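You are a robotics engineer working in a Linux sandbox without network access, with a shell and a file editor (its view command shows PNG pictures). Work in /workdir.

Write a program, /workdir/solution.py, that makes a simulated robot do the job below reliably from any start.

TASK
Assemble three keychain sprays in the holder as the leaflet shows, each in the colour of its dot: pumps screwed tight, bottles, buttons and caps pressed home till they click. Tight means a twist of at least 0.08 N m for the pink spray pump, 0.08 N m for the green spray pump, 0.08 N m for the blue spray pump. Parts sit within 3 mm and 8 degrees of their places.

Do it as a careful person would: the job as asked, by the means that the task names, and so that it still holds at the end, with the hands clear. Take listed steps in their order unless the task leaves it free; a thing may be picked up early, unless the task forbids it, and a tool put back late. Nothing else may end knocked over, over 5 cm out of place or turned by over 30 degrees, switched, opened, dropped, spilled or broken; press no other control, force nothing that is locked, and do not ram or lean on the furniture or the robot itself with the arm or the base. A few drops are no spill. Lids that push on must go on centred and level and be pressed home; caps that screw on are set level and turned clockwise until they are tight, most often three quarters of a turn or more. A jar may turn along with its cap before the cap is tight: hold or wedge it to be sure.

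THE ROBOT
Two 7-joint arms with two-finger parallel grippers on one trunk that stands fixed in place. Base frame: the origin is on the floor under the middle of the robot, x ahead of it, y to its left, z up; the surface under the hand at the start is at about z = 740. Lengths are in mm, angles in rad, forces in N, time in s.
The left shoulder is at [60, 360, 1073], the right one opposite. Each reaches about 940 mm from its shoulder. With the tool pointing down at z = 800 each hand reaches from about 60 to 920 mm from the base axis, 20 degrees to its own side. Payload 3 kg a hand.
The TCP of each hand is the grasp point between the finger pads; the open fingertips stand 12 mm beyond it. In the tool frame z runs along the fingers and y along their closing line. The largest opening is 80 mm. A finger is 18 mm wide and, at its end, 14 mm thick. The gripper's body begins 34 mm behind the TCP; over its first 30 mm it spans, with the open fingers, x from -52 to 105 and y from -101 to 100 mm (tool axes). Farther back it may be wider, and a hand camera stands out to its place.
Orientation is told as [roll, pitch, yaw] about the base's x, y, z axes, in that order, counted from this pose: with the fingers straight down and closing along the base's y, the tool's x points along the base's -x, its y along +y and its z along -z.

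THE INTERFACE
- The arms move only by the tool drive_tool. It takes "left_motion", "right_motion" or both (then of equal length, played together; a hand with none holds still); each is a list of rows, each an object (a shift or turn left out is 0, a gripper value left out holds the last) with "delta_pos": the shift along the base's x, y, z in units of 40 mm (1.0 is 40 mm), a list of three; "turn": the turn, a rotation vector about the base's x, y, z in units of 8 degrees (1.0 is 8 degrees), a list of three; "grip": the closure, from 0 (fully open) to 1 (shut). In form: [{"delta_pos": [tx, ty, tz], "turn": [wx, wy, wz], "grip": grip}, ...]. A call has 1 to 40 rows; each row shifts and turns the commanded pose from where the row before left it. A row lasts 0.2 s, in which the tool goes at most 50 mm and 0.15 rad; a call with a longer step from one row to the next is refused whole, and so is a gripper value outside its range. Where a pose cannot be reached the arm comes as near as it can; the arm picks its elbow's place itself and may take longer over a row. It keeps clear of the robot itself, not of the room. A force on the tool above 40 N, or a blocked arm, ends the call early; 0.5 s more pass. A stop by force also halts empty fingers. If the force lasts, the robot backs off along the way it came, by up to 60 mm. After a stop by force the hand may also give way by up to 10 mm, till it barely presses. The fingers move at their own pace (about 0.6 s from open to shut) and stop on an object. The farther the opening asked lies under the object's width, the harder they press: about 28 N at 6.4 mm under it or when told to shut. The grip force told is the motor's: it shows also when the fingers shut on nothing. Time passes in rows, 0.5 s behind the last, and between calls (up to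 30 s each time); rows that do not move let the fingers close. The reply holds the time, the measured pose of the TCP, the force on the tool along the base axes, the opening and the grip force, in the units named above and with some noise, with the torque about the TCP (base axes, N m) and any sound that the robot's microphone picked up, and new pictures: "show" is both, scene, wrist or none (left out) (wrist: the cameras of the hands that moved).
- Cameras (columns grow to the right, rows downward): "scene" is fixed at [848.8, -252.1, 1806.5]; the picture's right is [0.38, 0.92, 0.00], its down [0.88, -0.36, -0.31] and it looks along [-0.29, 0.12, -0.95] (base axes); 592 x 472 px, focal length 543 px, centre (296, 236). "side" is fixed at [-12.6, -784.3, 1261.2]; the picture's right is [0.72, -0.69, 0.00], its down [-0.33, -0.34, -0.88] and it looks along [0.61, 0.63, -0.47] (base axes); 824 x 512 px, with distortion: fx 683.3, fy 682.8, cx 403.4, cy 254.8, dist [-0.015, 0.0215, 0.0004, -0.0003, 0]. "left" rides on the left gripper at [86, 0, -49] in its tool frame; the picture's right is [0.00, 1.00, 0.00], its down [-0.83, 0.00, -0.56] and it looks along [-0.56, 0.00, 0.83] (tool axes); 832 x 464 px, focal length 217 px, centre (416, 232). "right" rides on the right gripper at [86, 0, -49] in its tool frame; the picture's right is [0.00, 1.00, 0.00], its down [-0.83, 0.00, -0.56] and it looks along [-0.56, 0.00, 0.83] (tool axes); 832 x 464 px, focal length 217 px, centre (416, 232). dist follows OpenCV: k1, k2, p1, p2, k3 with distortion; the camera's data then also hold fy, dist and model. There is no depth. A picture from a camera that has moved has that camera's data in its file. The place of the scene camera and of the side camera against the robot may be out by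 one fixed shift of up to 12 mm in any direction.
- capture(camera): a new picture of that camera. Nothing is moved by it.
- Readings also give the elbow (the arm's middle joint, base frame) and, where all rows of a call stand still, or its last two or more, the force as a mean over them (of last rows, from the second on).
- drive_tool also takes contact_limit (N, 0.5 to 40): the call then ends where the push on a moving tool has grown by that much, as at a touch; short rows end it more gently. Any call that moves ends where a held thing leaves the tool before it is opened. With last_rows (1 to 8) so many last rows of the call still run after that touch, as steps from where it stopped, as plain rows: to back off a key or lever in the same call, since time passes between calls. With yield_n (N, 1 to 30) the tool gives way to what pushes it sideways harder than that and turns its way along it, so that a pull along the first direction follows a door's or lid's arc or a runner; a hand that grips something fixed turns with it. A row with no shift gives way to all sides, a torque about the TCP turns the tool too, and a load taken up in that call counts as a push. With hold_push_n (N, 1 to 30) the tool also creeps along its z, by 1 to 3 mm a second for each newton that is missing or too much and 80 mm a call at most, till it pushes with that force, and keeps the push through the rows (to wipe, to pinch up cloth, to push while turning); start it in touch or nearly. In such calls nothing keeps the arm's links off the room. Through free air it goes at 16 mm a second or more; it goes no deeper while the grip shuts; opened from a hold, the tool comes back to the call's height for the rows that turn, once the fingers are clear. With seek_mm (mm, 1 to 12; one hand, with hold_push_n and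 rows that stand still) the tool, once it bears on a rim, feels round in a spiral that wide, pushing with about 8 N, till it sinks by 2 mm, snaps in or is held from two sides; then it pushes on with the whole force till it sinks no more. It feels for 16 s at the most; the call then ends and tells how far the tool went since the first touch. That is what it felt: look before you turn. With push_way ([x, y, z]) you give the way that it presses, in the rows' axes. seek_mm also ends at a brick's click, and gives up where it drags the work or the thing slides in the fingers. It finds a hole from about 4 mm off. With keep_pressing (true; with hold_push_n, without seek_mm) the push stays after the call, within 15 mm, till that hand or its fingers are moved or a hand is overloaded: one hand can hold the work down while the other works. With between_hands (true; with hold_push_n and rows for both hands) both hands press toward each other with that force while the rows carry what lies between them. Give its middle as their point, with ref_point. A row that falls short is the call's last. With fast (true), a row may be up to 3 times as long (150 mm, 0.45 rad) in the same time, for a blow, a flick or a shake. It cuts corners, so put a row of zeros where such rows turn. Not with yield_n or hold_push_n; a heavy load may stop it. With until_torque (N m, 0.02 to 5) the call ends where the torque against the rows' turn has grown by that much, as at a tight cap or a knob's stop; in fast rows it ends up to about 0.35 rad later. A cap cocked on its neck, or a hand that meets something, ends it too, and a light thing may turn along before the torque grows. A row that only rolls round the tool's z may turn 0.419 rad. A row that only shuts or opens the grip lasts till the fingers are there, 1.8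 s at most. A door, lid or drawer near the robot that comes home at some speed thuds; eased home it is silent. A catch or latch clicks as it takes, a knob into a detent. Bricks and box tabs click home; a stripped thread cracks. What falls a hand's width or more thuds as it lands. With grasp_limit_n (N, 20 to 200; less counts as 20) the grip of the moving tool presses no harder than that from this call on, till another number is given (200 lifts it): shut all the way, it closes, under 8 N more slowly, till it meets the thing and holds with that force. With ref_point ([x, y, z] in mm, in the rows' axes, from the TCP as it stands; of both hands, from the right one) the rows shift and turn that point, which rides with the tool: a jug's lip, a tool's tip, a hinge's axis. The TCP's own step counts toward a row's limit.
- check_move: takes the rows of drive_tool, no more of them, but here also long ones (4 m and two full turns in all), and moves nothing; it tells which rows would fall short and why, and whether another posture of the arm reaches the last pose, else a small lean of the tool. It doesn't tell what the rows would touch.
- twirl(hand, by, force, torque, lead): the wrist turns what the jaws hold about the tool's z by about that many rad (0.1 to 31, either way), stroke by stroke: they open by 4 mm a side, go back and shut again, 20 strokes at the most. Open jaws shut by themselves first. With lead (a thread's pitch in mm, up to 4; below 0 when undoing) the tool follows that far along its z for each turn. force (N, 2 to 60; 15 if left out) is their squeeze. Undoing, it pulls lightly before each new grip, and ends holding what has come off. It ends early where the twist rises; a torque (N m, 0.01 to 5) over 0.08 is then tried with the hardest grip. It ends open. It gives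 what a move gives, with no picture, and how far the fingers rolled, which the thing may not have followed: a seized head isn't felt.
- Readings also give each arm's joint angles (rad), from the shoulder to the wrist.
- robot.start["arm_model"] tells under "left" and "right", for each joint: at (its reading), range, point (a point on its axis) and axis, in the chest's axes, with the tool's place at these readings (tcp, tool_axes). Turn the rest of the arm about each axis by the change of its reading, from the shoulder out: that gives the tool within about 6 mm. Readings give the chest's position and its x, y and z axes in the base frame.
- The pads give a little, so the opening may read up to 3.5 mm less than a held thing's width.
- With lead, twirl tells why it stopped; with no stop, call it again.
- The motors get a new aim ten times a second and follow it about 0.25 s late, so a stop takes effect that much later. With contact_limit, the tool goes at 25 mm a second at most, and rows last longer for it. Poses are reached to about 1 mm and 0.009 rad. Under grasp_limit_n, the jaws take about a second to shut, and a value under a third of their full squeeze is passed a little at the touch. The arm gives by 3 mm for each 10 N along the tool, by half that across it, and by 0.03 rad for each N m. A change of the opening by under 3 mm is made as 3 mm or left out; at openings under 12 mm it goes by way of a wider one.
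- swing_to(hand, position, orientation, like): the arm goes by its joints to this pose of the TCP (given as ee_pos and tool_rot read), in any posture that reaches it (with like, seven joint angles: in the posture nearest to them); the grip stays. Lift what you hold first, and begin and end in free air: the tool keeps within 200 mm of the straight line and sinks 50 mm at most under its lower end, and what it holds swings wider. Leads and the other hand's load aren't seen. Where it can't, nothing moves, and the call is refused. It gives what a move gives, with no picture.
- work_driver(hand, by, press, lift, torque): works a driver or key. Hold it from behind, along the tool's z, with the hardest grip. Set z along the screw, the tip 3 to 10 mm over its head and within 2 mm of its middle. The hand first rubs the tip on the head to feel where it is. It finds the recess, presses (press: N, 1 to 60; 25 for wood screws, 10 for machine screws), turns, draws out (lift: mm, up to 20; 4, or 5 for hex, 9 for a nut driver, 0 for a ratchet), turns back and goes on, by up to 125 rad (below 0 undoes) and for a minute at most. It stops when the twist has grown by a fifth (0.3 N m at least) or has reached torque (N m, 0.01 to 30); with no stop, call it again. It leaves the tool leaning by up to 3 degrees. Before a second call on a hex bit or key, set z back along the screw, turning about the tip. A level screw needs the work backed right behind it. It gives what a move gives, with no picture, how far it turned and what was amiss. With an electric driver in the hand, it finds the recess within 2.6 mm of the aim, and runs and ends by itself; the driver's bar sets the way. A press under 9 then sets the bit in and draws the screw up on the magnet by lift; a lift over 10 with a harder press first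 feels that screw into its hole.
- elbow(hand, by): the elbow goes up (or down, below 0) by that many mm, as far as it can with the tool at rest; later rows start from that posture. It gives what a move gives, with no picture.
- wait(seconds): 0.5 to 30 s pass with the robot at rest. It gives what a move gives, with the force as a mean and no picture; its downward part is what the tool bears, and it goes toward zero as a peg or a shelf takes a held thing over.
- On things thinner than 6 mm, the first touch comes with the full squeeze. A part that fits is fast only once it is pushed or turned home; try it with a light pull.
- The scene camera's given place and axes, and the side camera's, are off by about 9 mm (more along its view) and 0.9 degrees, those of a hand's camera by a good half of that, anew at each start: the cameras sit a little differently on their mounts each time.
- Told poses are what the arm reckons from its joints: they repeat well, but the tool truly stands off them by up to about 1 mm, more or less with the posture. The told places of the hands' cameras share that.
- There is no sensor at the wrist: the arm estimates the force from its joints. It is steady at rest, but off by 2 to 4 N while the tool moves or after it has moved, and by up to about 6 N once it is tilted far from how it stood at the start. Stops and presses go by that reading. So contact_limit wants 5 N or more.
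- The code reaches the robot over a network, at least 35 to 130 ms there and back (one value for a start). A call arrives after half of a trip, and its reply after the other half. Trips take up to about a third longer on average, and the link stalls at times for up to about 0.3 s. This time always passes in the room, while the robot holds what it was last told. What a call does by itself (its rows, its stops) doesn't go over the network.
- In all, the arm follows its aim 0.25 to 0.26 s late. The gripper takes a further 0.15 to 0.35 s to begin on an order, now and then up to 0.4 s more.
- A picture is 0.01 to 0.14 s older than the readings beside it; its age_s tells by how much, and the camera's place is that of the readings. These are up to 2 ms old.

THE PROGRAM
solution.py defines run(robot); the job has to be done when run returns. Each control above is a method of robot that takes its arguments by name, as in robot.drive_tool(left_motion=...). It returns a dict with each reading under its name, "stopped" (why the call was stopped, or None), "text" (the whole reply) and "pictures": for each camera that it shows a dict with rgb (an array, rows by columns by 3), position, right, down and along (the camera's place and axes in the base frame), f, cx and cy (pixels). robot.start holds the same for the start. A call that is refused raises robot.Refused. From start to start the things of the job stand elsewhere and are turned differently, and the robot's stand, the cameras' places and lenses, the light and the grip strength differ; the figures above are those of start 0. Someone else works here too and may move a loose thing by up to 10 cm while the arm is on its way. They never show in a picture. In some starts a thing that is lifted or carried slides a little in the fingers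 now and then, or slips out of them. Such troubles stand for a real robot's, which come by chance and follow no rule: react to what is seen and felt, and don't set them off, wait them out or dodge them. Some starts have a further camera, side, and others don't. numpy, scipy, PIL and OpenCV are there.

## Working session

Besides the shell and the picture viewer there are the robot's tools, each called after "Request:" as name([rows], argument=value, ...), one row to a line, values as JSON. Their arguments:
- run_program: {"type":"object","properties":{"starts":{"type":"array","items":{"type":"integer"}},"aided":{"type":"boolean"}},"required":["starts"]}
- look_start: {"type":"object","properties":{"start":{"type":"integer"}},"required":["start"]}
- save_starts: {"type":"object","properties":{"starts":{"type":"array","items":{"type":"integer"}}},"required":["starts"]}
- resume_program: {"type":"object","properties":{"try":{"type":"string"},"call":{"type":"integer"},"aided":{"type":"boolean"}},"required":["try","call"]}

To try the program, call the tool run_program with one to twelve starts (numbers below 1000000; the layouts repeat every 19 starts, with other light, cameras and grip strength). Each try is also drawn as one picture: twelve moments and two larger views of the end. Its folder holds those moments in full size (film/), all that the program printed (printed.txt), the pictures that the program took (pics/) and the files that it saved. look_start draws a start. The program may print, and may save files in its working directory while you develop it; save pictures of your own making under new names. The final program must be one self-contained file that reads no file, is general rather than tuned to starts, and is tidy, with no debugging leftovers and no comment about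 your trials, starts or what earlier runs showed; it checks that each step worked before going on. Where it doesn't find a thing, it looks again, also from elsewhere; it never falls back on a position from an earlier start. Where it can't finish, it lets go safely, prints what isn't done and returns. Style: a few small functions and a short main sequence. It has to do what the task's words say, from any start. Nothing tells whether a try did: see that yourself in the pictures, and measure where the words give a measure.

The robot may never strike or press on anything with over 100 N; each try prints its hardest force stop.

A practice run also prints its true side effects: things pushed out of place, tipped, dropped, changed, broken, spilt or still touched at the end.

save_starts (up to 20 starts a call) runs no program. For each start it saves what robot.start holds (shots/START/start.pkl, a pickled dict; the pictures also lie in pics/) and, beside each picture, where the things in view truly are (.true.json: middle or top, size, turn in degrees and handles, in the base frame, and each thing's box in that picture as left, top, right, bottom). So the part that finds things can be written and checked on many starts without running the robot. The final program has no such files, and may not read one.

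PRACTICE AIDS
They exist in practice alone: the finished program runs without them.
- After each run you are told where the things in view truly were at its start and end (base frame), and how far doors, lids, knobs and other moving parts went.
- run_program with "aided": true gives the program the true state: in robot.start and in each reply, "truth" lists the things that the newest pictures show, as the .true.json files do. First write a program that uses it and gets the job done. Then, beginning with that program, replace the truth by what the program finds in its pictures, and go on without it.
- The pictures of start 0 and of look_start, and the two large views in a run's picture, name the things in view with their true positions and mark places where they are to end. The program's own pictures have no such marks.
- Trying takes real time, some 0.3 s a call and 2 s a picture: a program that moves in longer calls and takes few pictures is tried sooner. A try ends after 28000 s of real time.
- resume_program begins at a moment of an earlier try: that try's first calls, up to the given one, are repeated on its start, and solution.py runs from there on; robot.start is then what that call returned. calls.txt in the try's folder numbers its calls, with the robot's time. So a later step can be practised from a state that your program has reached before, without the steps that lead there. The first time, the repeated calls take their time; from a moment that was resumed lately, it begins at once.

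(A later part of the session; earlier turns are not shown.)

```bash
cd /workdir && cat src/d_arm.py src/d_parts.py
```

```text
# ------------------------------------------------------------------ the arms

SWING = np.array([0.9] * 6 + [1.7])     # the most that each joint turns in one swing (rad)


class Trouble(Exception):
    """A step did not go as it should."""


class NoWay(Trouble):
    """An arm cannot get to a pose."""


class Joints:
    """An arm's kinematics, for many postures at once."""

    def __init__(self, start, name):
        model = start['arm_model'][name]
        chest = shift(*start['chest position'])
        chest[:3, :3] = np.transpose(start['chest axes'])
        self.zero, (self.low, self.high) = np.array(model['at']), np.transpose(model['range'])
        self.points = apply(chest, model['point'])
        self.axes = model['axis'] / norm(model['axis'], axis=1, keepdims=True) @ chest[:3, :3].T
        self.cross = np.cross(np.eye(3), self.axes[:, None])
        self.tool = shift(*model['tcp'])
        self.tool[:3, :3] = Rotation.from_matrix(np.transpose(model['tool_axes'])).as_matrix()
        self.tool = chest @ self.tool

    def forward(self, postures):
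        """The tool's poses, and the joints' points and axes."""
        a = (postures - self.zero)[:, :, None, None]
        turns = np.eye(3) + np.sin(a) * self.cross + (1 - np.cos(a)) * (self.cross @ self.cross)
        T, points, axes = np.tile(np.eye(4), (len(a), 1, 1)), [], []
        for j in range(7):
            points.append(T[:, :3, :3] @ self.points[j] + T[:, :3, 3])
            axes.append(T[:, :3, :3] @ self.axes[j])
            T[:, :3, :3] = T[:, :3, :3] @ turns[:, j]
            T[:, :3, 3] = points[-1] - T[:, :3, :3] @ self.points[j]
        return T @ self.tool, np.stack(points, 1), np.stack(axes, 1)

    def solve(self, goal, seeds):
        """The postures, found from the seeds, that put the tool at the goal."""
        q = np.clip(seeds, self.low, self.high)
        for _ in range(24):
            T, points, axes = self.forward(q)
            turn = Rotation.from_matrix(goal[:3, :3] @ T[:, :3, :3].transpose(0, 2, 1)).as_rotvec()
            error = np.c_[(goal[:3, 3] - T[:, :3, 3]) / 300, turn]
            done = norm(error, axis=1) < 2e-3
            if done.all():
                break
            J = np.concatenate([np.cross(axes, T[:, None, :3, 3] - points) / 300, axes], 2)
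            step = (J @ np.linalg.solve(J.transpose(0, 2, 1) @ J + 1e-3 * np.eye(6), error[..., None]))[..., 0]
            step *= np.minimum(1, 0.5 / (np.abs(step).max(1, keepdims=True) + 1e-9))
            q = np.clip(q + step, self.low + 0.15, self.high - 0.15)
        return q[done]

    def link_gap(self, postures, solids):
        """How far the elbow, the forearm and the wrist stay from the solids."""
        _, points, axes = self.forward(postures)
        elbow, wrist = points[:, 3], points[:, 5]
        balls = [(elbow, 125), ((elbow + wrist) / 2, 105), (wrist + 65 * axes[:, 5], 70),
                 (wrist - 65 * axes[:, 5], 70), (wrist, 80)]
        return np.min([distance(centre, solids) - radius for centre, radius in balls], axis=0)


class Arm:
    def __init__(self, bench, name):
        self.bench, self.robot, self.name = bench, bench.robot, name
        self.side = 1 if name == 'left' else -1
        self.rest = shift(400, self.side * 400, 1040) @ DOWN
        self.joints = Joints(self.robot.start, name)
        self.bias = np.eye(4)       # from this arm's reckoning to the bench as both arms know it
        self.mount = inv(self.tool) @ camera_pose(self.robot.start['pictures'][name])
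        self.fix = np.eye(4)        # where the camera truly sits, against its told pose
        self.white = None           # the camera's colour cast
        self.part = None            # the part in the hand,
        self.hold = None            # the tool's pose in that part's frame,
        self.held_width = 0         # and the opening with which it was taken

    def reading(self, name):
        return np.array(self.bench.readings[f'{self.name}_{name}'], float)

    @property
    def tool(self):
        T = shift(*self.reading('ee_pos'))
        T[:3, :3] = Rotation.from_euler('xyz', self.reading('tool_rot')).as_matrix()
        return self.bias @ T @ DOWN

    @property
    def width(self):
        return float(self.reading('grip_width'))

    def load(self):
        return moved(inv(self.hold), self.part.kind.solids) if self.part else []

    def body(self):
        return moved(self.tool, PALM + fingers(self.width) + self.load())

    def look(self):
        view = View(self.robot.capture(camera=self.name)['pictures'][self.name], self.white)
        view.camera, view.tool = self.bias @ view.told @ self.fix, self.bias @ view.told @ inv(self.mount)
        view.hand = moved(view.tool, PALM[:1] + fingers(self.width))
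        return view

    def call(self, control, **arguments):
        reply = getattr(self.robot, control)(**arguments)
        self.bench.readings.update(reply)
        heard = ' '.join(line for line in reply['text'].splitlines() if line.startswith('heard'))
        self.bench.clicks += heard.count('snap')
        self.bench.pops += heard.count('pop')
        if 'blocked' in (reply['stopped'] or ''):
            raise Trouble(f'the {self.name} arm was blocked')
        if self.part and self.width < max(self.held_width - 4, self.held_width / 3):
            part, self.part = self.part, None
            raise Trouble(f'the {part} slipped out of the hand')
        return reply

    def drive(self, rows, **options):
        return self.call('drive_tool', **{f'{self.name}_motion': rows}, **options)

    def line(self, goal, speed=120, **options):
        """Go straight to a pose of the tool, and tell whether something stopped it."""
        way, turn = goal[:3, 3] - self.tool[:3, 3], turn_between(self.tool, goal)
        count = int(min(40, max(norm(way) / (0.2 * speed), norm(turn) / 6) + 1))
        row = {'delta_pos': (way / count / 40).tolist(), 'turn': (turn / count / 8).tolist()}
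        return bool(self.drive([row] * count, **options)['stopped'])

    def creep(self, goal):
        """Go gently to a pose, and tell whether the hand got there without meeting anything."""
        self.line(goal, 16, contact_limit=7)
        return norm((self.tool - goal)[:3, 3]) < 3.5

    def grip(self, opening, squeeze=200):
        if abs(opening - self.width) > 2 or opening == 0:
            self.drive([{'grip': 1 - opening / 80}], grasp_limit_n=squeeze)

    def pinch(self, part, hold, least, most):
        """Shut the fingers on a part, and open them again unless their opening tells that they have it."""
        opening = self.width
        self.grip(0, part.kind.squeeze)
        if not max(least - 4, 0.6) < self.width < most + 2:
            self.grip(opening)
            raise Trouble(f'the fingers missed the {part}')
        self.part, self.hold, self.held_width = part, hold, self.width
        part.pose, part.fast = None, False

    def let_go(self, spare=12):
        self.part = None
        self.grip(min(self.width + spare, 80))

    def link_gap(self, postures):
        return self.joints.link_gap(postures, self.bench.furniture + moved(self.bench.other(self).rest, [RESTING_ARM]))

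    def posture(self, goal, near=None):
        """An easy posture for a pose of the tool, elbow up and clear of the room, and its cost; or None."""
        near = self.reading('joint angles') if near is None else near
        toward = np.radians(heading(goal[:3, 3] - self.joints.points[0])) * self.joints.axes[0, 2]
        seeds = [near] + [(toward - 0.6 * swivel, 0.3, swivel, 2.0, bend, 0.9, roll)
                          for swivel in (-0.7, 0, 0.7) for bend in (-1, 0, 1) for roll in (-2.6, -0.8, 1)]
        q = self.joints.solve(goal, np.array(seeds))
        q = q[np.abs(q[:, 2]) < 0.9]
        gap = self.link_gap(q) if len(q) else np.zeros(0)
        q, gap = q[gap > 5], gap[gap > 5]
        if len(q) == 0:
            return None, np.inf
        spare = np.minimum(q - self.joints.low, self.joints.high - q)
        cost = (0.3 * np.abs(q - near).max(1) + 0.5 * q[:, 2] ** 2 + 0.5 * (q[:, 0] - toward) ** 2
                + 0.15 * q[:, 4] ** 2 + np.exp(-gap / 20) + np.exp(2 - spare / 0.12).sum(1))
        return q[np.argmin(cost)], cost.min()

    def reaches(self, goal):
        return self.posture(goal)[1] < 5

    def bother(self, goal):
        """A rough cost of turning the hand to a pose; it cannot roll through where its camera points inward."""
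        now, then = [(self.side * heading(-T[:3, 0]) - 110) % 360 for T in (self.tool, goal)]
        return abs(then - now) / 400 + (abs(then - 200) / 200) ** 4

    def way_is_free(self, start, end):
        """Whether a swing between two postures keeps clear of things, the more so away from its ends."""
        steps = np.linspace(start, end, int(np.abs(end - start).max() / 0.02) + 3)
        tools, links, things = self.joints.forward(steps)[0], self.link_gap(steps), self.bench.obstacles(self)
        points = np.concatenate([PALM_SKIN[::3], skin(fingers(self.width) + self.load(), 8)])
        from_ends = norm(tools[:, None, :3, 3] - tools[[0, -1], :3, 3], axis=2).min(1)
        needs = max(gap_to(apply(tools[0], points), things, 6.3) - 0.3, 0.5) + np.clip((from_ends - 40) / 6, 0, 12)
        return (links[1:].min() > min(0, links[0] - 1) and
                all(gap_to(apply(T, points), things, need + 1) > need for T, need in zip(tools[1:-1], needs[1:-1])))

    def routes(self, goal, end):
        """Lists of postures that lead to the goal: straight, then by way of higher poses, then by the place of rest."""
        yield [end]
        for height in (110, 160, 220, 280):
            over = [self.posture(shift(z=max(0, HOLDER_TOP + height - T[2, 3])) @ T, q)[0]
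                    for T, q in ((self.tool, None), (goal, end))]
            yield from ([over[0], end], [over[1], end], over + [end])
        aside = self.posture(self.rest)[0]
        yield from ([aside, end], [over[0], aside, over[1], end])

    def route_is_free(self, route):
        starts = [self.reading('joint angles')] + route
        return all(q is not None for q in route) and all(map(self.way_is_free, starts, route))

    def swing_by_joints(self, posture, tool):
        angles = Rotation.from_matrix((tool @ DOWN)[:3, :3]).as_euler('xyz')
        return self.call('swing_to', hand=self.name, position=tool[:3, 3].tolist(), orientation=angles.tolist(),
                         like=posture.tolist())['stopped']

    def follow(self, route, goal):
        """Go through the postures in short swings, which keep to the checked way; go back if one is stopped."""
        postures = [self.reading('joint angles')]
        for q in route:
            postures += list(np.linspace(postures[-1], q, int((np.abs(q - postures[-1]) / SWING).max()) + 2)[1:])
        tools = self.joints.forward(np.array(postures))[0]
        tools[[0, -1]] = inv(self.bias) @ [self.tool, goal]
        for last, step in pairwise(zip(postures, tools)):
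            if self.swing_by_joints(*step):
                self.swing_by_joints(*last)
                raise Trouble(f'the {self.name} arm was stopped on its way')

    def swing(self, goal):
        """Go to a pose through free air."""
        end = self.posture(goal)[0]
        for route in islice(filter(self.route_is_free, [] if end is None else self.routes(goal, end)), 2):
            with suppress(self.robot.Refused):
                return self.follow(route, goal)
        raise NoWay(f'the {self.name} arm has no free way')

    def park(self):
        """Go to the place of rest; from too near the other arm, first go straight aside."""
        if norm((self.tool - self.rest)[:3, 3]) > 10:
            try:
                self.swing(self.rest)
            except NoWay:
                way = shift(y=self.side * np.arange(20, 101, 20), z=np.arange(10, 51, 10)) @ self.tool
                if room(way, self.width, self.bench.obstacles(self)) > 10:
                    self.line(way[-1], 60)
                self.swing(self.rest)

# ------------------------------------------------------------------ finding the parts

CELL = 3.5


class Part:
    def __init__(self, kind, colour, where=None):
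        self.kind, self.colour, self.pose = kind, colour, where
        self.fast = False       # it has clicked, or has been screwed tight
        self.fitted = False
        self.chances = 2        # to move it out of a tight corner before its turn

    def __str__(self):
        return f'{self.colour} {self.kind.name}'

    def solids(self):
        return [] if self.pose is None else moved(self.pose, self.kind.solids)


def outline(view, shapes):
    """Points on the outline of the shapes in a view, their pixels and the outline's normals there."""
    hulls, found = [], []
    for points in shapes:
        pixels = view.project(points)
        order = cv2.convexHull(np.float32(pixels), returnPoints=False)[:, 0]
        ring = np.c_[points, pixels][np.r_[order, order[0]]]
        edges = np.diff(ring, axis=0)
        lengths = norm(edges[:, 3:], axis=1) + 1e-9
        normals = edges[:, [4, 3]] * (1, -1) / lengths[:, None]
        ends = np.cumsum(lengths)
        count = int(np.clip(ends[-1] / 2, 8, 90))
        along = (np.arange(count) + 0.5) * ends[-1] / count
        i = np.searchsorted(ends, along)
        points = ring[i + 1, :3] - edges[i, :3] * ((ends[i] - along) / lengths[i])[:, None]
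        hulls.append((normals, (normals * ring[1:, 3:]).sum(1)))
        found.append(np.c_[points, view.project(points), normals[i]])
    for i, j in permutations(range(len(shapes)), 2):
        beyond = found[i][:, 3:5] + found[i][:, 5:]
        found[i] = found[i][(beyond @ hulls[j][0].T - hulls[j][1]).max(1) > 0.5]
    return np.split(np.concatenate(found), (3, 5), axis=1)


def edge_misses(view, colour, pixels, normals, reach):
    """How far out the colour's edge lies from each outline point, if there is one, and if that can be told."""
    line = pixels[:, None] + np.linspace(-reach, reach, 13)[:, None] * normals[:, None]
    labels = view.labels_at(line)
    own = labels == COLOURS.index(colour)
    told = own[:, :3].any(1) | (labels[:, :7] < 0).all(1)
    edge = own[:, :4].any(1) & ~own[:, -2:].any(1)
    cover = own.mean(1)
    if reach < 3.5:
        tint = view.sample(line) @ TINTS[colour]
        inner, outer = tint[:, :5].max(1, keepdims=True), tint[:, -2:].mean(1, keepdims=True)
        share = np.clip(((tint - outer) / np.maximum(inner - outer, 1) - 0.15) / 0.7, 0, 1)
        share = np.maximum.accumulate(share[:, ::-1], axis=1)
        cover = np.where(edge, share.mean(1), cover)
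    return (cover - 0.5) * 2 * reach * 13 / 12, edge, told


def best_views(part, views, others):
    """The nearest views of the part, each with the solids that may hide it and those of its colour in line with it."""
    middle, size = part.pose[None, :3, 3], max(norm(shape, axis=1).max() for shape in part.kind.shapes) + 8
    solids, chosen = [s for _, s in others], []
    for view in sorted(views, key=lambda view: norm(view.eye - middle)):
        if view.inside(view.project(middle[0]), 5 - size / 2) and len(chosen) < 6:
            front = in_the_way(middle, view.eye, solids, size)[:, 0]
            line = in_the_way(2 * middle - view.eye, view.eye, solids, size)[:, 0]
            blockers = [s for s, hides in zip(solids, front) if hides]
            if view.sees(apply(part.pose, part.kind.shapes[0][::9]), blockers).mean() > 0.2:
                alike = [s for (colour, s), on in zip(others, line) if on and colour == part.colour]
                chosen.append((view, blockers, alike))
    return chosen


def outline_errors(part, view, blockers, alike, axes, reach):
    """For points on the part's outline: how they move with its pose, how far they miss the edge, and if they count."""
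    points, pixels, normals = outline(view, [apply(part.pose, shape) for shape in part.kind.shapes])
    unit = max(1, part.kind.blur * view.f / norm(view.eye - part.pose[:3, 3]))
    miss, edge, told = edge_misses(view, part.colour, pixels, normals * unit, reach)
    told &= view.sees(points, blockers) & ~in_the_way(2 * points - view.eye, view.eye, alike).any(0)
    q = apply(inv(view.camera), points)
    slope = np.c_[normals, -(normals * q[:, :2]).sum(1) / q[:, 2]] * view.f / unit / q[:, 2:] @ view.camera[:3, :3].T
    twist = np.radians(np.cross(points - part.pose[:3, 3], slope))
    if part.kind in (PUMP, BUTTON, CAP):
        twist -= np.outer(twist @ part.pose[:3, 2], part.pose[:3, 2])
    return np.c_[slope @ axes, twist @ axes, np.ones(len(q))][told], miss[told], edge[told] | (reach > 3.5)


def fit(part, views, others=(), slack=(20, 20, 20, 30, 30, 30), axes=np.eye(3), reaches=(7, 5, 3, 3)):
    """Move the part so that its outline lies on its colour's edges, and tell what share of it then does.

    slack is how far it may shift along and turn about the axes; others are (colour, solid) round it.
    """
    start, stiff, views = part.pose, 1 / np.r_[slack, 0.3], best_views(part, views, others)
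    for reach in reaches:
        errors = [(np.zeros((0, 7)), [], [])] + [outline_errors(part, *view, axes, reach) for view in views]
        slopes, misses, good = map(np.concatenate, zip(*errors))
        gone, step = np.r_[(part.pose - start)[:3, 3] @ axes, turn_between(start, part.pose) @ axes, 0], np.zeros(7)
        for _ in range(4):
            weights = 0.5 * good / (1 + ((misses - slopes @ step) / (0.7 if reach < 3.5 else reach / 2)) ** 2)
            step = np.linalg.solve(slopes.T * weights @ slopes + np.diag(stiff ** 2),
                                   slopes.T @ (weights * misses) - stiff ** 2 * gone)
        part.pose = pose(part.pose[:3, 3] + axes @ step[:3], axes @ step[3:6]) @ shift(*-part.pose[:3, 3]) @ part.pose
    return (good * np.exp(-(misses - slopes @ step) ** 2 / 2)).sum() / (len(good) + 25)


def tube_scores(views, middle, axes):
    """For each axis of a pump, how clearly a thin line shows where its tube would then be (0 to 1)."""
    points = middle - np.linspace(18, 66, 9)[:, None] * axes[:, None]
    total, count = np.zeros((2, len(axes)))
    for view, blockers, _ in views:
        across = np.cross(axes, middle - view.eye)
        across *= max(1, norm(middle - view.eye) / view.f) / norm(across, axis=1, keepdims=True)
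        strip = points[:, :, None] + np.arange(-5, 6)[:, None] * across[:, None, None]
        grey = np.log(view.sample(view.project(strip)).mean(-1) + 8)
        left, right = grey[..., 3:-3] - grey[..., :-6], grey[..., 3:-3] - grey[..., 6:]
        ridge = np.maximum(np.minimum(left, right), -0.6 * np.maximum(left, right)).max(-1)
        seen = view.sees(points.reshape(-1, 3), blockers).reshape(ridge.shape)
        total += (np.clip(ridge / 0.12, 0, 1) * seen).sum(1)
        count += seen.sum(1)
    return total / (count + 5)


def variants(part, views, others):
    """The poses about the part's middle that its main piece cannot tell apart, each with what else speaks for it."""
    T, middle = part.pose, part.pose[:3, 3]
    if part.kind is PUMP and T[2, 2] < 0.9:
        poses = np.array([pose(middle, (0, 0, yaw)) @ spin(y=tilt)
                          for yaw in range(0, 360, 4) for tilt in (90, 80, 100)])
        scores = tube_scores(best_views(part, views, others), middle, poses[:, :3, 2]).reshape(-1, 3) * (1, 0.8, 0.8)
        best = scores.max(1)
        peaks = sorted(np.flatnonzero(best == ndimage.maximum_filter1d(best, 15, mode='wrap')), key=best.item)
        return [(poses[3 * i + scores[i].argmax()], 0.4 * min(best[i], 0.8) - 0.2) for i in peaks[-3:]]
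    if part.kind is COLLAR:
        poses = [T @ spin(z=yaw) for yaw in range(0, 360, 5)]
        tabs = np.array([apply(U, list(product((15, 17, 19), (-2, 0, 2), [0]))) for U in poses])
        cover = [(view.labels_at(view.project(tabs)) == COLOURS.index(part.colour)).mean(1) for view in views]
        return [(poses[np.argmax(np.sum(cover, axis=0))], 0)]
    return [(T, 0)] + [(T @ spin(x=180), 0)] * (part.kind is BOTTLE)


def match(part, guess, views, others):
    """How well the part, near a guessed pose, explains the views, and its pose then."""
    part, results = Part(part.kind, part.colour, guess), []
    if part.kind in (PUMP, COLLAR):
        fit(part, views, others, slack=(20, 20, 20, 1, 1, 1), reaches=(7, 4))
    for part.pose, bonus in variants(part, views, others):
        share = fit(part, views, others, slack=(20, 20, 20) + (2 if part.kind is PUMP else 10,) * 3)
        results.append((share + bonus, part.pose))
    return max(results, key=first)


def coloured_space(bench, views):
    """For each colour, the points over the table that show it in nearly all views that see them."""
    grid = np.mgrid[-231:225:CELL, -548:540:CELL, -25:34:CELL].reshape(3, -1).T
    points, votes, space = apply(bench.origin, grid), np.zeros((4, len(grid)), np.uint8), {}
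    gaudy = moved(bench.origin, LEAFLET + CLUTTER)
    for view in views:
        votes[view.labels_at(view.project(points)), np.arange(len(grid))] += 1
    for number, colour in enumerate(COLOURS):
        some = points[votes[number] >= min(3, len(views))]
        some = some[(distance(some, bench.furniture) > 1) & (distance(some, gaudy) > 7)]
        yes, no = np.zeros((2, len(some)))
        for view in views:
            labels, seen = view.labels_at(view.project(some)), view.sees(some, bench.screens)
            yes += seen & (labels == number)
            no += seen & (labels < 0)
        space[colour] = some[(yes >= 2) & (no <= 0.2 * yes)]
    return space


def halves(clump):
    along = (clump - clump.mean(0)) @ np.linalg.eigh(np.cov(clump.T))[1][:, -1]
    return [clump[along < 0], clump[along >= 0]] if np.ptp(along) > 40 and len(clump) < 900 else []


def clumps(points):
    """The connected groups of points, and the halves of those that may be two small parts that touch."""
    if len(points) == 0:
        return []
    cells = tuple(np.int_((points - points.min(0)) / (1.1 * CELL)).T)
    filled = np.zeros(np.max(cells, axis=1) + 1, bool)
    filled[cells] = True
    numbers = ndimage.label(filled)[0][cells]
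    found = [points[numbers == n] for n in np.flatnonzero(np.bincount(numbers) >= 8)]
    return found + [half for clump in found for half in halves(clump)]


def guesses(kind, clump):
    """The few resting poses in which the kind of part best fills a clump."""
    solids = kind.solids[:len(kind.shapes)]
    volume = sum(2 * s.half[2] * (4 * s.half[0] * s.half[1] - 0.86 * s.radius ** 2) for s in solids) / CELL ** 3
    if not 0.25 < len(clump) / volume < 8:
        return []
    thin = max(1, len(clump) // 300)
    points, ranked = clump[::thin], []
    for tilt in (90,) if kind is PUMP else (0, 90):
        tries = []
        for yaw in range(0, 180 if tilt else 90 if kind.square else 1, 15):
            T = pose(points.mean(0), (0, 0, yaw)) @ spin(y=tilt)
            for reach in (8, 4, 1):
                inside = distance(points, moved(T, solids)) < reach
                T[:3, 3] = points[inside].mean(0) if inside.any() else T[:3, 3]
            common = min(inside.sum() * thin, volume)
            tries.append((common / (len(clump) + volume - common), T))
        ranked.append(max(tries, key=first))
    best = max(ranked, key=first)[0]
    return [T for overlap, T in ranked if overlap > max(0.2, 0.7 * best)]


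def search(bench, views):
    """Give each part that has no pose the clump of its colour which it explains best."""
    for colour, space in coloured_space(bench, views).items():
        kin, tried = [part for part in bench.parts if part.colour == colour], {}
        while True:
            space = space[distance(space, [s for part in kin for s in part.solids()]) > 4]
            options = []
            for part, clump in product([part for part in kin if part.pose is None], clumps(space)):
                key = str(part), clump.tobytes()
                if key not in tried:
                    tried[key] = [match(part, T, views, bench.round(part)) for T in guesses(part.kind, clump)]
                options += [(share, T, part) for share, T in tried[key]]
            share, T, part = max(options, key=first, default=(0, None, None))
            if share < 0.33:
                break
            part.pose = T
```

```bash
cd /workdir && cat src/e_bench.py src/f_grasp.py
```

```text
# ------------------------------------------------------------------ the bench

class Bench:
    """The robot's two arms and what is known about the things in front of them."""

    def __init__(self, robot):
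        self.robot, self.readings = robot, dict(robot.start)
        self.arms = [Arm(self, 'left'), Arm(self, 'right')]
        self.origin = None      # where the holder was found,
        self.holder = None      # and where it is now
        self.dots = {}
        self.floor = self.fixtures = self.furniture = self.screens = []
        self.surveys = self.clicks = self.pops = 0
        self.parts = [Part(kind, colour) for kind in KINDS for colour in COLOURS]

    def other(self, arm):
        return self.arms[arm is self.arms[0]]

    def nearest_arms(self, part):
        return sorted(self.arms, key=lambda arm: -arm.side * part.pose[1, 3])

    def things(self, but=None):
        """What stands on or round the table."""
        return self.fixtures + [s for part in self.parts if part is not but for s in part.solids()]

    def obstacles(self, arm):
        return self.floor + self.things() + self.other(arm).body()

    def seat(self, part):
        return self.holder @ shift(0, self.dots[part.colour][1], part.kind.seat) @ spin(z=180)

    def under(self, part):
        """The parts of its colour that are fitted, from the lowest up."""
        return [other for other in self.parts if other.fitted and other.colour == part.colour]

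    def round(self, part):
        """What may hide the part in a picture, each solid with its colour."""
        return ([(None, s) for s in self.screens] +
                [(p.colour, s) for p in self.parts if p is not part for s in p.solids()[:len(p.kind.shapes)]])

    def set_origin(self, origin):
        self.origin = self.holder = origin
        self.floor = moved(origin, [TABLE, MAT])
        self.set_holder(origin)
        for arm in self.arms:
            arm.rest[1, 3] = origin[1, 3] - 50 + arm.side * 470

    def set_holder(self, holder):
        for part in self.parts:
            part.pose = holder @ inv(self.holder) @ part.pose if part.fitted else part.pose
        self.holder = holder
        self.screens = moved(holder, [HOLDER]) + moved(self.origin, RACK + LEAFLET + CLUTTER)
        self.fixtures = self.screens + moved(self.origin, [WALL] + POSTS)
        self.furniture = self.floor + self.fixtures


def find_holder(bench):
    """Find the row of dots in the first pictures, or else in new ones from higher up."""
    def views():
        pictures = bench.robot.start['pictures']
        yield from (View(pictures[name]) for name in ('right', 'left', 'scene'))
        for (x, y), arm in product(((480, 180), (400, 260), (560, 160)), bench.arms):
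            arm.swing(shift(x, arm.side * y, 1020) @ DOWN)
            yield arm.look()

    row = next(filter(None, map(dot_row, views())), None)
    if row is None:
        raise Trouble('the holder was not found')
    bench.set_origin(row[0])
    bench.dots = {colour: (-DOT_TO_POCKET, DOT_PITCH * i, 0) for i, colour in enumerate(row[1], -1)}


def track_holder(bench, views):
    """Follow the holder, which slides on the mat when it is pushed, by those of its dots that show."""
    rows = [row[0] for row in map(dot_row, views) if row and norm((row[0] - bench.holder)[:2, 3]) > 12]
    if len(rows) > 2:
        bench.set_holder(shift(z=bench.holder[2, 3] - HOLDER_TOP) @ rows[0])
    solids = [s for part in bench.parts for s in part.solids()[:len(part.kind.shapes)]]
    solids += [s for arm in bench.arms for s in moved(arm.tool, arm.load())]
    slopes, misses, in_sight = [], [], False
    for colour, (x, y, _) in bench.dots.items():
        dot = apply(bench.holder, (x, y, 0))
        in_sight |= any(view.sees(dot + corners(post(2 * DOT_SIZE, (0, 0))), solids).all() for view in views)
        pixels = [dot_pixel(view, colour, dot, 12, solids) for view in views]
        seen = [view.on_level(pixel, dot[2]) for view, pixel in zip(views, pixels) if pixel is not None]
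        if seen:
            slopes += [(1, 0, -np.radians(y)), (0, 1, np.radians(x))]
            misses += list((np.median(seen, axis=0) - dot) @ bench.holder[:3, :2])
    if misses:
        stiff = np.diag([1, 1, 2]) * (0.15 if np.abs(misses).max() > 1.7 else 1.7)
        x, y, yaw = np.linalg.lstsq(np.r_[stiff, slopes], np.r_[0, 0, 0, misses])[0]
        bench.set_holder(bench.holder @ pose((x, y, 0), (0, 0, yaw)))
    elif in_sight:
        raise Trouble('the holder is not where it was')


def view_from(arm, tools):
    """A picture from the first of the poses that the arm can take and in which its fingers can open and shut freely."""
    def free(tool):
        return all(room([tool], opening, arm.bench.obstacles(arm)) > 10 for opening in (80, 40, 0))

    for tool in islice(filter(arm.reaches, filter(free, tools)), 3):
        with suppress(NoWay):
            arm.swing(tool)
            arm.grip(80)
            return arm.look()
    raise NoWay(f'the {arm.name} arm finds no place to look from')


def tour(bench, arm):
    """Pictures of the arm's half of the bench and of the holder, from all sides and each time a little elsewhere."""
    views, (dx, dy, height) = [], ((0, 0, 180), (25, 40, 200), (-20, -30, 195))[bench.surveys % 3]
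    bench.other(arm).park()
    for x, y, yaw in ((-170, 270, 0), (-150, 0, 0), (-40, -120, 65), (160, 250, 180), (100, 430, -85), (-70, 190, -65)):
        eye = bench.origin @ shift(x + dx, arm.side * (y + dy), height)
        turns = spin(z=arm.side * (yaw + np.array([0, 25, -25, 50, -50])))
        with suppress(NoWay):
            views.append(view_from(arm, eye @ turns @ shift(x=86) @ DOWN))
    return views


def measure_holder(bench, tours):
    """Calibrate both hand cameras on the holder's dots, and make the arms agree on where it stands."""
    found = [calibrate(views, bench.holder, bench.dots) for views in tours]
    if any(result is None for result in found):
        raise Trouble("the holder's dots were not seen well enough")
    (_, left), (_, right) = found
    bench.set_origin(pose((left + right)[:3, 3] / 2, turn_between(left, right) / 2) @ shift(*-left[:3, 3]) @ left)
    for arm, views, (fix, holder) in zip(bench.arms, tours, found):
        arm.fix, arm.bias = fix, shift(*(bench.holder - holder)[:3, 3])
        arm.white = np.median([view.white for view in views], axis=0)
        for view in views:
            view.camera = arm.bias @ view.camera


def survey(bench):
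    """Look over the whole bench and find every part that is not fitted yet."""
    if bench.origin is None:
        find_holder(bench)
    tours = [tour(bench, arm) for arm in bench.arms]
    bench.surveys += 1
    if bench.arms[0].white is None:
        measure_holder(bench, tours)
    for part in bench.parts:
        part.pose = part.pose if part.fitted else None
    views = tours[0] + tours[1]
    track_holder(bench, views)
    for colour in COLOURS:
        part = next((part for part in bench.parts if part.colour == colour and not part.fitted), None)
        if part and bench.surveys > 1:
            share, T = match(part, bench.seat(part), views, bench.round(part))
            part.pose = T if share > 0.5 and abs(T[2, 3] - bench.seat(part)[2, 3] - 3) < 5 else None
            part.fitted = part.fast and part.pose is not None
    search(bench, views)


# ------------------------------------------------------------------ choosing a grasp

# The use is to 'fit' the part, to 'pass' it to the other hand, or only to 'move' it to where it can be taken better.
# reach is the open tool's pose in the part's frame, and hold the same once the fingers have shut.
Grasp = namedtuple('Grasp', 'cost use reach hold opening')
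APPROACH = 45
WRIST, ARM_LENGTH = (0, 0, -207), 795       # in the tool's frame, and how far from the shoulder it can get


def from_top(tips, roll):
    return spin(z=roll) @ shift(z=tips + 12) @ DOWN


def rolls(kind):
    return range(0, 360, 90 if kind.square else 10)


@cache
def square_grasps(kind):
    """The grasps that hold a part squarely: from its top to fit it, and from its side or foot to pass it on."""
    found = [(0.4 * higher + kind.faces_dot * min(abs(roll - 180) / 25, 2.5), 'fit',
              from_top(kind.tips + higher, roll), kind.width)
             for roll in rolls(kind) for higher in (0, 2 if kind is COLLAR else 4)]
    for roll, lean, (depth, cost) in product(rolls(kind), range(75, 181, 15), ((9, 0), (7, 0.2), (5, 0.6))):
        hold = spin(z=roll) @ spin(y=-lean) @ DOWN @ shift(z=depth - 12)
        top = apply(hold, [(-9, 0, 12), (9, 0, 12)])[:, 2].max()
        for lower in {PUMP: (0, 15), COLLAR: ()}.get(kind, [0]):
            found.append((2 + cost + abs(lean - 90) / 60 + lower / 15, 'pass', shift(z=kind.split - lower - top) @ hold,
                          TUBE if kind is PUMP else kind.width))
    return [Grasp(cost + tight, use, hold, hold, max(width + spare, 13))
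            for cost, use, hold, width in found for spare, tight in ((14, 0), (8, 1))]


def handles(kind):
    """Where a part can be pinched at all: a cost, a frame whose y is the closing line, and whether it may roll."""
    half = kind.solids[0].half
    spots = [(abs(share), share * half[2]) for share in (-0.6, 0, 0.6)]
    spots += {PUMP: [(0.5, -28), (1, -40), (1.5, -52), (2, -64)], BOTTLE: [(1, 44)]}.get(kind, [])
    found = [(cost, shift(z=z) @ spin(z=roll), not kind.square)
             for cost, z in spots for roll in rolls(kind)[::1 if kind.square else 3]]
    if kind not in (BOTTLE, COLLAR):
        points = [(7, 0, 3)] if kind is PUMP else [(0, 0, 0), (half[0] - 4, 0, 0)]
        found += [(1 + point[0] / half[0], spin(z=roll) @ shift(*point) @ spin(x=side), False)
                  for point in points for roll in range(0, 360, 30) for side in (90, -90)]
    return map(np.array, zip(*found))


def crowding(bench, part, tools, openings):
    """A cost, for many poses of the hand, of leaning and of coming near things; high if it touches or is too far."""
    tips = ROUGH_FINGERS + np.sign(ROUGH_FINGERS) * (0, 0.5, 0) * np.reshape(openings, (-1, 1, 1))
    hand = np.concatenate([apply(tools, ROUGH_PALM), apply(tools, tips)], 1)
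    gap, over = gap_to(hand, bench.things(part), 12), gap_to(hand, bench.floor, 2)
    stretch = norm(apply(tools, [WRIST]) - [arm.joints.points[0] for arm in bench.arms], axis=2).min(1) - ARM_LENGTH
    faults = np.clip([3 - gap, 2 - 2 * gap, 1.3 - over, 40 * (tools[:, 2, 2] + 0.6), stretch / 8], 0, None).sum(0)
    return 5 * (1 + tools[:, 2, 2]) + 5 * np.exp(-np.maximum(gap, 0) / 4) + 3 * faults


def square_options(bench, part):
    grasps = [grasp for grasp in square_grasps(part.kind) if part.pose[2, :3] @ grasp.reach[:3, 2] < -0.6]
    if not grasps:
        return []
    costs, _, reaches, _, openings = map(np.array, zip(*grasps))
    costs += crowding(bench, part, part.pose @ reaches, openings)
    return [grasp._replace(cost=cost) for cost, grasp in zip(costs, grasps) if cost < 7]


def loose_options(bench, part):
    """Search for grasps of a part in a tight corner; the fingers may meet it askew and draw it in as they shut."""
    base, frames, rolling = handles(part.kind)
    own, random = skin(part.kind.solids, part.kind.width / 7), np.random.default_rng(bench.surveys)
    low, high = np.array([(-20, -1000, -6, 2.5, -40, -33), (20, 1000, 6, 9, 40, 33)])

    def build(i, x):
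        roll, lean, aside, depth, skew, offset = x.T
        hold = frames[i] @ spin(z=roll * rolling[i]) @ spin(y=lean) @ DOWN @ shift(aside, 0, depth - 12)
        return hold @ spin(z=skew) @ shift(y=offset), hold

    def rate(i, x):
        reach, hold = build(i, x)
        between = apply(inv(reach), own)
        swept = (np.abs(between[..., 0]) < 11) & (between[..., 2] < 14)
        opening = np.maximum(2 * (np.abs(between[..., 1]) * swept).max(1) + 9, 13)
        sunk = -gap_to(apply(part.pose @ reach @ inv(hold), own[::7]), bench.floor + bench.things(part), 0)
        cost = (base[i] + (x[:, 2] / 6) ** 2 + ((9 - x[:, 3]) / 5) ** 2 + np.abs(x[:, 4]) / 15 + np.abs(x[:, 5]) / 12
                + 3 * np.clip([sunk - 4, opening - 79], 0, None).sum(0))
        return cost + crowding(bench, part, part.pose @ reach, opening), opening

    i, x = random.integers(len(frames), size=20000), random.uniform(low, high, (20000, 6))
    x[:, 4:] *= random.random((len(x), 2)) < 0.6
    down = np.flatnonzero((part.pose @ build(i, x)[0])[:, 2, 2] < -0.65)[:2000]
    costs = rate(i[down], x[down])[0]
    keep = np.argsort(costs)[:200]
    i, x, costs = i[down][keep], x[down][keep], costs[keep]
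    for scale in np.geomspace(1.5, 0.25, 50):
        step = random.normal(size=x.shape) * (7, 7, 3, 2, 10, 8) * scale * (random.random(x.shape) < 0.5)
        tried = np.clip(x + step, low, high)
        new = rate(i, tried)[0]
        x[new < costs], costs = tried[new < costs], np.minimum(new, costs)
    return [Grasp(cost, 'move', reach, hold, opening)
            for cost, reach, hold, opening in zip(costs, *build(i, x), rate(i, x)[1]) if cost < 14 and opening <= 80]


@cache
def hand_skin(opening):
    return np.concatenate([skin(fingers(opening), 4), PALM_SKIN])


def room(tools, opening, solids, within=15):
    """The least gap between the solids and the hand in these poses."""
    return gap_to(apply(np.array(tools), hand_skin(round(opening))), solids, within).min()


def can_reach(arm, part, tool, opening, back=APPROACH):
    """Whether the hand can come along its fingers to a pose by the part."""
    way, solids = tool @ shift(z=-np.linspace(0, back, 6)), arm.bench.things(part)
    return (room(way[:1], opening, arm.bench.floor, 1) > 0.7 and room(way, opening, solids, 2) > 1.4 and
            room(way[-1:], opening, solids, 7) > 6.5 and arm.reaches(way[0]) and arm.reaches(way[-1]))


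def way_out(arm, part, tool, grasp):
    """The poses by which a part is taken into the open: straight back, or sideways from under something."""
    solids, load = arm.bench.things(part), skin(moved(inv(grasp.hold), part.kind.solids), 4)
    width = min(grasp.opening, part.kind.width)
    for back, far, turn in product((14, 35, 85), (0, 35, 70), range(0, 360, 45)):
        start = tool @ shift(z=-back)
        aside = shift(*spin(z=turn)[:3, 0] * far) @ start
        way = np.array([start + (aside - start) * share for share in (0.25, 0.5, 0.75)] +
                       list(shift(z=np.arange(0, 76, 15)) @ aside))
        if (far or not turn) and gap_to(apply(way, load), solids, 2).min() > 1.5 and room(way, width, solids, 2) > 1.5:
            if arm.reaches(aside) and arm.reaches(shift(z=50) @ aside):
                return [start] + [aside] * (far > 0) + [shift(z=50) @ aside]


def best_seat(arm, part, hold):
    """The part's pose on its seat, turned as suits the hand best; or None."""
    seats = arm.bench.seat(part) @ spin(z=np.arange(0, 1 if part.kind.faces_dot else 360, 90))
    opening = part.kind.width + 12
    costs = crowding(arm.bench, part, seats @ hold, opening) + [arm.bother(seat @ hold) for seat in seats]
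    return next((seat for seat in seats[np.argsort(costs)] if can_reach(arm, part, seat @ hold, opening, 70)), None)


def meeting(giver, part, hold):
    """Where the hands pass a part over the mat, both leaning alike: the giver's pose and the taker's hold; or None."""
    bench, kind = giver.bench, part.kind
    taker, solids = bench.other(giver), bench.floor + bench.things(part)
    lean = spin(x=taker.side * min(angle(hold[:3, 2], (0, 0, -1)) / 2, 86)) @ spin(z=taker.side * 90) @ DOWN
    roll = min(rolls(kind), key=lambda roll: (lean @ inv(hold) @ from_top(0, roll))[0, 0])
    giving = moved(hold, PALM + fingers(TUBE if kind is PUMP else kind.width))
    takes = from_top(np.arange(max(kind.tips, kind.split + 1.5), kind.solids[0].half[2] - 3, 0.5)[:24], roll)
    take = next((take for take in takes if room([take], kind.width + 10, giving, 2) > 1.3), None)
    if take is None:
        return None
    for z, x, y in product((100, 130, 160, 200), (-80, -120, -30), (0, -80, 80)):
        give = shift(bench.origin[0, 3] + x, y, HOLDER_TOP + z) @ lean
        where = give @ inv(hold)
        poses = where @ take, give, where @ take @ shift(z=-APPROACH), give @ shift(z=-APPROACH)
        if room(poses, kind.width + 10, solids) > 12 and gap_to(skin(moved(where, kind.solids), 6), solids) > 15:
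            if taker.reaches(poses[0]) and giver.reaches(give) and taker.reaches(poses[2]):
                return give, take


def workable(arm, part, grasp):
    """Whether the arm can take the part so, bring it out, and do with it what the grasp is for."""
    tool = part.pose @ grasp.reach
    if (room([grasp.reach], grasp.opening, part.kind.solids, 1) < 0.5 or not can_reach(arm, part, tool, grasp.opening)
            or not way_out(arm, part, tool, grasp)):
        return False
    if grasp.use == 'pass':
        place = meeting(arm, part, grasp.hold)
        return place is not None and best_seat(arm.bench.other(arm), part, place[1]) is not None
    return grasp.use == 'move' or best_seat(arm, part, grasp.hold) is not None


def plans(bench, part, grasps):
    """The arms and grasps, out of some, that would do for the part as it lies; best first."""
    options = [(grasp.cost + handicap + arm.bother(part.pose @ grasp.reach), arm, grasp)
               for arm, handicap in zip(bench.nearest_arms(part), (0, 1.5)) for grasp in grasps
               if norm(part.pose[:3, 3] - arm.joints.points[0]) < 940]
    return ((arm, grasp) for _, arm, grasp in sorted(options, key=first)[:120] if workable(arm, part, grasp))
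```

```bash
cd /workdir && cat src/g_look.py; cat t59.py; ls runs/018_start112 | head -20
```

```text
# ------------------------------------------------------------------ looking closely

def resting(kind, T):
    """The pose, turned about the part's middle, in which it would lie still on a level surface."""
    ways = [spin(z=round(heading(T[2]) / 90) * 90 if kind.square else heading(T[2]))[:3, 0]] * (kind is not COLLAR)
    ways += [(0, 0, 1)] * (kind is not PUMP) + [(0, 0, -1)] * (kind not in (PUMP, BOTTLE))
    up = T[:3, :3] @ max(ways, key=T[2, :3].dot)
    axis = np.cross(up, (0, 0, 1))
    return pose(T[:3, 3], axis / (norm(axis) + 1e-9) * angle(up, (0, 0, 1))) @ shift(*-T[:3, 3]) @ T


def settle(bench, part, views):
    """Fit the part to the views as lying flat on the mat or the table, where it nearly does."""
    kind = part.kind
    if not kind.square and abs(part.pose[2, 2]) < 0.8:
        part.pose = part.pose @ spin(z=heading(part.pose[2]))
    level = resting(kind, part.pose)
    if norm(turn_between(part.pose, level)) < min(12, 4 + 50 / kind.solids[0].half[2]):
        bottom = apply(level, corners(kind.solids[0]))[:, 2].min()
        drop = min([bottom - s.pose[2, 3] - s.half[2] for s in bench.floor], key=abs)
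        part.pose = shift(z=-drop * (drop < 3)) @ level
        fit(part, views, bench.round(part), slack=(9, 9, 0.01 if drop < 3 else 9, 0.01, 0.01, 9), reaches=(4, 3))


def viewpoints(arm, part, views):
    """Poses of the tool from which its camera has a close view of the part that is unlike those taken; best first."""
    middle = part.pose[:3, 3]
    points, blockers = apply(part.pose, corners(part.kind.solids[0])[::3]), [s for _, s in arm.bench.round(part)]
    options = []
    for yaw, height, back in product(range(0, 360, 20), (40, 70, 100, 135), (0, 45, -45)):
        tool = shift(*middle) @ spin(z=yaw) @ shift(-back, 0, height + part.kind.width / 2) @ DOWN
        way = (tool @ arm.mount)[:3, 3] - middle
        alike = sum(np.exp(-(angle(way, view.eye - middle) / 50) ** 2) for view in views)
        hidden = in_the_way(points, middle + way, blockers).any(0).mean()
        options.append((norm(way) / 50 + 3 * alike + 4 * hidden + arm.bother(tool) + (back < 0), tool))
    return [tool for _, tool in sorted(options, key=first)]


def side_views(arm):
    """A picture by the other arm of the held part, from the side on which a swivel in the fingers shows; or none."""
    other, lower_end, views = arm.bench.other(arm), apply(arm.tool @ inv(arm.hold), (0, 0, -20)), []
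    yaws = [heading(arm.tool[:3, 1]) + side + aside for aside in (25, -25, 0) for side in (0, 180)]
    tools = [pose(lower_end, (0, 0, yaw)) @ shift(-back, 0, height) @ spin(y=-lean) @ DOWN
             for back, height, lean in ((170, 45, 25), (200, 70, 25), (250, 70, 0)) for yaw in yaws]
    with suppress(NoWay):
        views.append(view_from(other, sorted(tools, key=lambda tool: other.side * (lower_end - tool[:3, 3])[1] > 20)))
    other.park()
    return views


def is_there(bench, part, views):
    """Whether the part's colour shows where the views see the inside of its main piece."""
    points, blockers = apply(part.pose, 0.75 * corners(part.kind.solids[0])), [s for _, s in bench.round(part)]
    labels = np.concatenate([view.labels_at(view.project(points))[view.sees(points, blockers)] for view in views])
    return len(labels) < 10 or np.mean(labels == COLOURS.index(part.colour)) > 0.55


def clings(arm, part):
    """Whether a seated bottle fails to show midway between the open fingers."""
    found = Part(part.kind, part.colour, part.pose)
    share = fit(found, [arm.look()], arm.bench.round(part), slack=(1, 1, 0.5, 3, 3, 1))
    return share < 0.3 or abs(apply(inv(arm.tool) @ found.pose, part.kind.solids[1].pose[:3, 3])[1]) > 3.5


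def aligned(bench, part, view):
    """The part's pose, shifted across a view till it matches that one picture."""
    others, part, view = bench.round(part), Part(part.kind, part.colour, part.pose), copy(view)
    view.hand = []
    fit(part, [view], others, slack=(1, 1, 0.1, 0.1, 0.1, 0.1), axes=view.camera[:3, :3], reaches=(3, 3))
    return part.pose


def hollow(bench, part, views):
    """How sure the views are (-1 to 1) that a cup's open end is where its pose has it, and not at its other end."""
    end, hole, lip = part.kind.mouth
    ring = spin(z=np.arange(0, 360, 30))[:, :3, 0]
    ring /= np.abs(ring).max(1, keepdims=True) ** (0.8 * part.kind.square)
    total = weight = 0
    for view, sign in product(views, (1, -1)):
        T = aligned(bench, part, view)
        points = apply(T, np.array([ring * r + (0, 0, sign * end) for r in (lip, hole, 0.65 * hole, 0.3 * hole)]))
        facing = np.cos(np.radians(angle(view.eye - points[0].mean(0), sign * end * T[:3, 2])))
        if facing > 0.4 and view.sees(points.reshape(-1, 3), [s for _, s in bench.round(part)]).all():
            light = np.log(view.sample(view.project(points)).mean(-1) + 8)
            darker = (np.quantile(light[0], 0.3) - np.quantile(light[1:], 0.12)) / 0.13
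            uneven = np.ptp(np.quantile(light[1:], (0.1, 0.9))) / 0.065     # a cap is too clear to be dark inside
            total += sign * facing * np.clip((uneven if part.kind is CAP else darker) - 1, -1, 1)
            weight += facing
    return total / (weight + 0.5)


def nozzle(bench, part, view):
    """How far from its x a button's pale nozzle shows in a view, and how well the view faces it (0 if hidden)."""
    T = aligned(bench, part, view)
    turns = heading(apply(inv(T), view.eye)) + np.arange(-70, 71, 2)
    rich = view.richness(apply(T @ spin(z=turns), [(6.7, 0, z) for z in np.arange(-5, 3.5, 0.75)]), part.colour)
    rich = ndimage.uniform_filter(np.clip(rich / np.quantile(rich, 0.7), 0, 1), 3)
    paler = rich[:, 1:-6] - rich[:, 6:-1]
    paler = paler[:, np.argmax(np.maximum(paler - 0.5 * paler.max(), 0).sum(0))]
    spots = ndimage.label(paler > 0.5 * paler.max())[0]
    spot = spots == spots[np.argmax(paler)]
    turn = np.average(turns[spot], weights=np.clip(paler[spot] / paler.max() - 0.5, 1e-9, 0.25))
    return turn, (paler.max() > 0.5 and not spot[[0, -1]].any()) * np.cos(np.radians(turn - turns.mean()))


def key_ring(part, view):
    """How far from its x a collar's tab and bright wire ring show in a view."""
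    turns, rim = np.arange(-80, 81), spin(z=np.arange(-140, 141, 10))[:, :3, 0]

    def colours(points):
        return view.sample(view.project(apply(part.pose @ spin(z=turns), points)))

    rings = []
    for sag in range(-4, 5):
        inner, wire, outer = [np.log(colours(rim * radius + (28, 0, sag)).min(-1) + 8) for radius in (8, 10, 12)]
        rings.append(np.clip(np.minimum(wire - inner, wire - outer) / 0.25, -0.3, 1).mean(1))
    strips = np.array([colours([(x, y, 2) for x in (14, 16, 18)]).mean(1) @ TINTS[part.colour]
                       for y in (-4.5, -1.5, 1.5, 4.5)])
    tab = (strips[1:3].min(0) - strips[[0, 3]].mean(0)) / max(strips.max(), 1)
    return turns[np.argmax(np.max(rings, axis=0) + 0.7 * tab)]


def locate(bench, part, views):
    """Fit the part to close views, and tell whether it is there."""
    middle, starts = part.pose[:3, 3], [part.pose]
    if part.kind in (BUTTON, CAP):
        starts += [shift(*middle)] + [pose(middle, (0, 0, yaw)) @ spin(y=90) for yaw in range(0, 180, 30)]
    share, part.pose = max([match(part, T, views, bench.round(part)) for T in starts], key=first)
    settle(bench, part, views)
    return share > 0.4 and is_there(bench, part, views)


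def orient(arm, part, views):
    """Settle which end of a cup is its top, and where an upright button's nozzle points; tell whether that is sure.

    A standing cap is taken to be the right way up; if it is not, that is felt when it is fitted.
    """
    bench = arm.bench
    while part.kind.mouth:
        sure = part.pose[2, 2] if part.kind is CAP and abs(part.pose[2, 2]) > 0.7 else hollow(bench, part, views)
        part.pose = part.pose @ spin(x=180 * (sure < 0))
        if abs(sure) > 0.4:
            if part.kind is not BUTTON or part.pose[2, 2] < 0.7:
                break
            turn, seen = max((nozzle(bench, part, view) for view in views), key=itemgetter(1))
            if seen:
                part.pose = part.pose @ spin(z=turn)
                break
        if len(views) == 7:
            return part.kind is CAP
        views.append(view_from(arm, viewpoints(arm, part, views)))
        if not locate(bench, part, views):
            raise Trouble(f'the {part} has been moved')
    return True


def inspect(arm, part):
    """Measure from close by how the part lies, following it if it has been moved, and return the views."""
    bench = arm.bench
    bench.other(arm).park()
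    for _ in range(2):
        views = []
        for _ in range(2):
            views.append(view_from(arm, viewpoints(arm, part, views)))
        if locate(bench, part, views):
            return views
        part.pose = None
        search(bench, views)
        if part.pose is None:
            break
    raise Trouble(f'the {part} is not where it was')


def along_tube(T, axis, view):
    """A pump's pose, swivelled about an axis till its tube lies where a view shows it."""
    middle = T[:3, 3]
    poses = pose(middle, np.outer(np.arange(-15, 15.5, 0.5), axis)) @ shift(*-middle) @ T
    scores = tube_scores([(view, [], [])], middle, poses[:, :3, 2])
    return poses[int(np.median(np.flatnonzero(scores > 0.85 * scores.max())))] if scores.max() > 0.3 else T


def measure_hold(arm, views):
    """Measure how the part sits in the fingers, in which it may have slid or swivelled; tell how far it has moved."""
    kind, tool, others, results = arm.part.kind, arm.tool, arm.bench.round(arm.part), []
    for view in views:
        view.hand = view.hand + moved(tool, fingers(arm.width))
    ray = apply(inv(tool), views[0].eye) - inv(arm.hold)[:3, 3]
    axes = (tool @ spin(y=np.degrees(np.arctan2(ray[0], ray[2]))))[:3, :3]
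    for swivel, sunk in product((0, 12, -12, 24, -24), (0, 6)):
        held = Part(kind, arm.part.colour, tool @ shift(z=sunk) @ spin(y=swivel) @ inv(arm.hold))
        if kind is COLLAR:
            held.pose = variants(held, views, others)[0][0]
        share = fit(held, views, others, (4, 0.8, 4 if views[1:] else 0.6, 0.2, 2, 0.2), axes, (9, 7, 5, 3, 3))
        results.append((share - abs(swivel) / 120 - sunk / 60, held.pose))
    share, held.pose = max(results, key=first)
    if share < 0.2:
        raise Trouble(f'the {held} does not show in the hand')
    if kind is PUMP and arm.width > 2 * TUBE:
        for axis, view in zip(tool[:3, :2].T, views):
            held.pose = along_tube(held.pose, axis, view)
    if kind is COLLAR:
        fit(held, views, others, (0.5, 0.5, 0.5, 0.2, 0.2, 9), tool[:3, :3], (4, 3))
    points = hull(*kind.solids)
    slide = norm(apply(held.pose, points) - apply(tool @ inv(arm.hold), points), axis=1).max()
    if slide > 3 or views[1:]:
        arm.hold = inv(held.pose) @ tool
    return slide
from offl import *
ims=[]
for d in sorted(glob.glob('runs/'+sys.argv[1]+'_*')):
    R=Run(d); n=[k for k in R.find('check_seat') if 'blue cap' in R.L[k]['part']][-1]; v=R.view(n); l=R.L[n]
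    X=apply(l['holder'],(0,l['dots']['blue'][1],70)); im=crop(v,X,55,3); cv2.putText(im,d[9:],(3,14),0,.5,(0,255,255),1); ims.append(im)
    print(d,[x.split()[3:6] for x in open(d+'/events.txt') if 'bearing blue button' in x])
grid(ims,4)
calls.pkl
calls.txt
events.txt
film
film.png
looks.pkl
pics
printed.txt
solution.py
```

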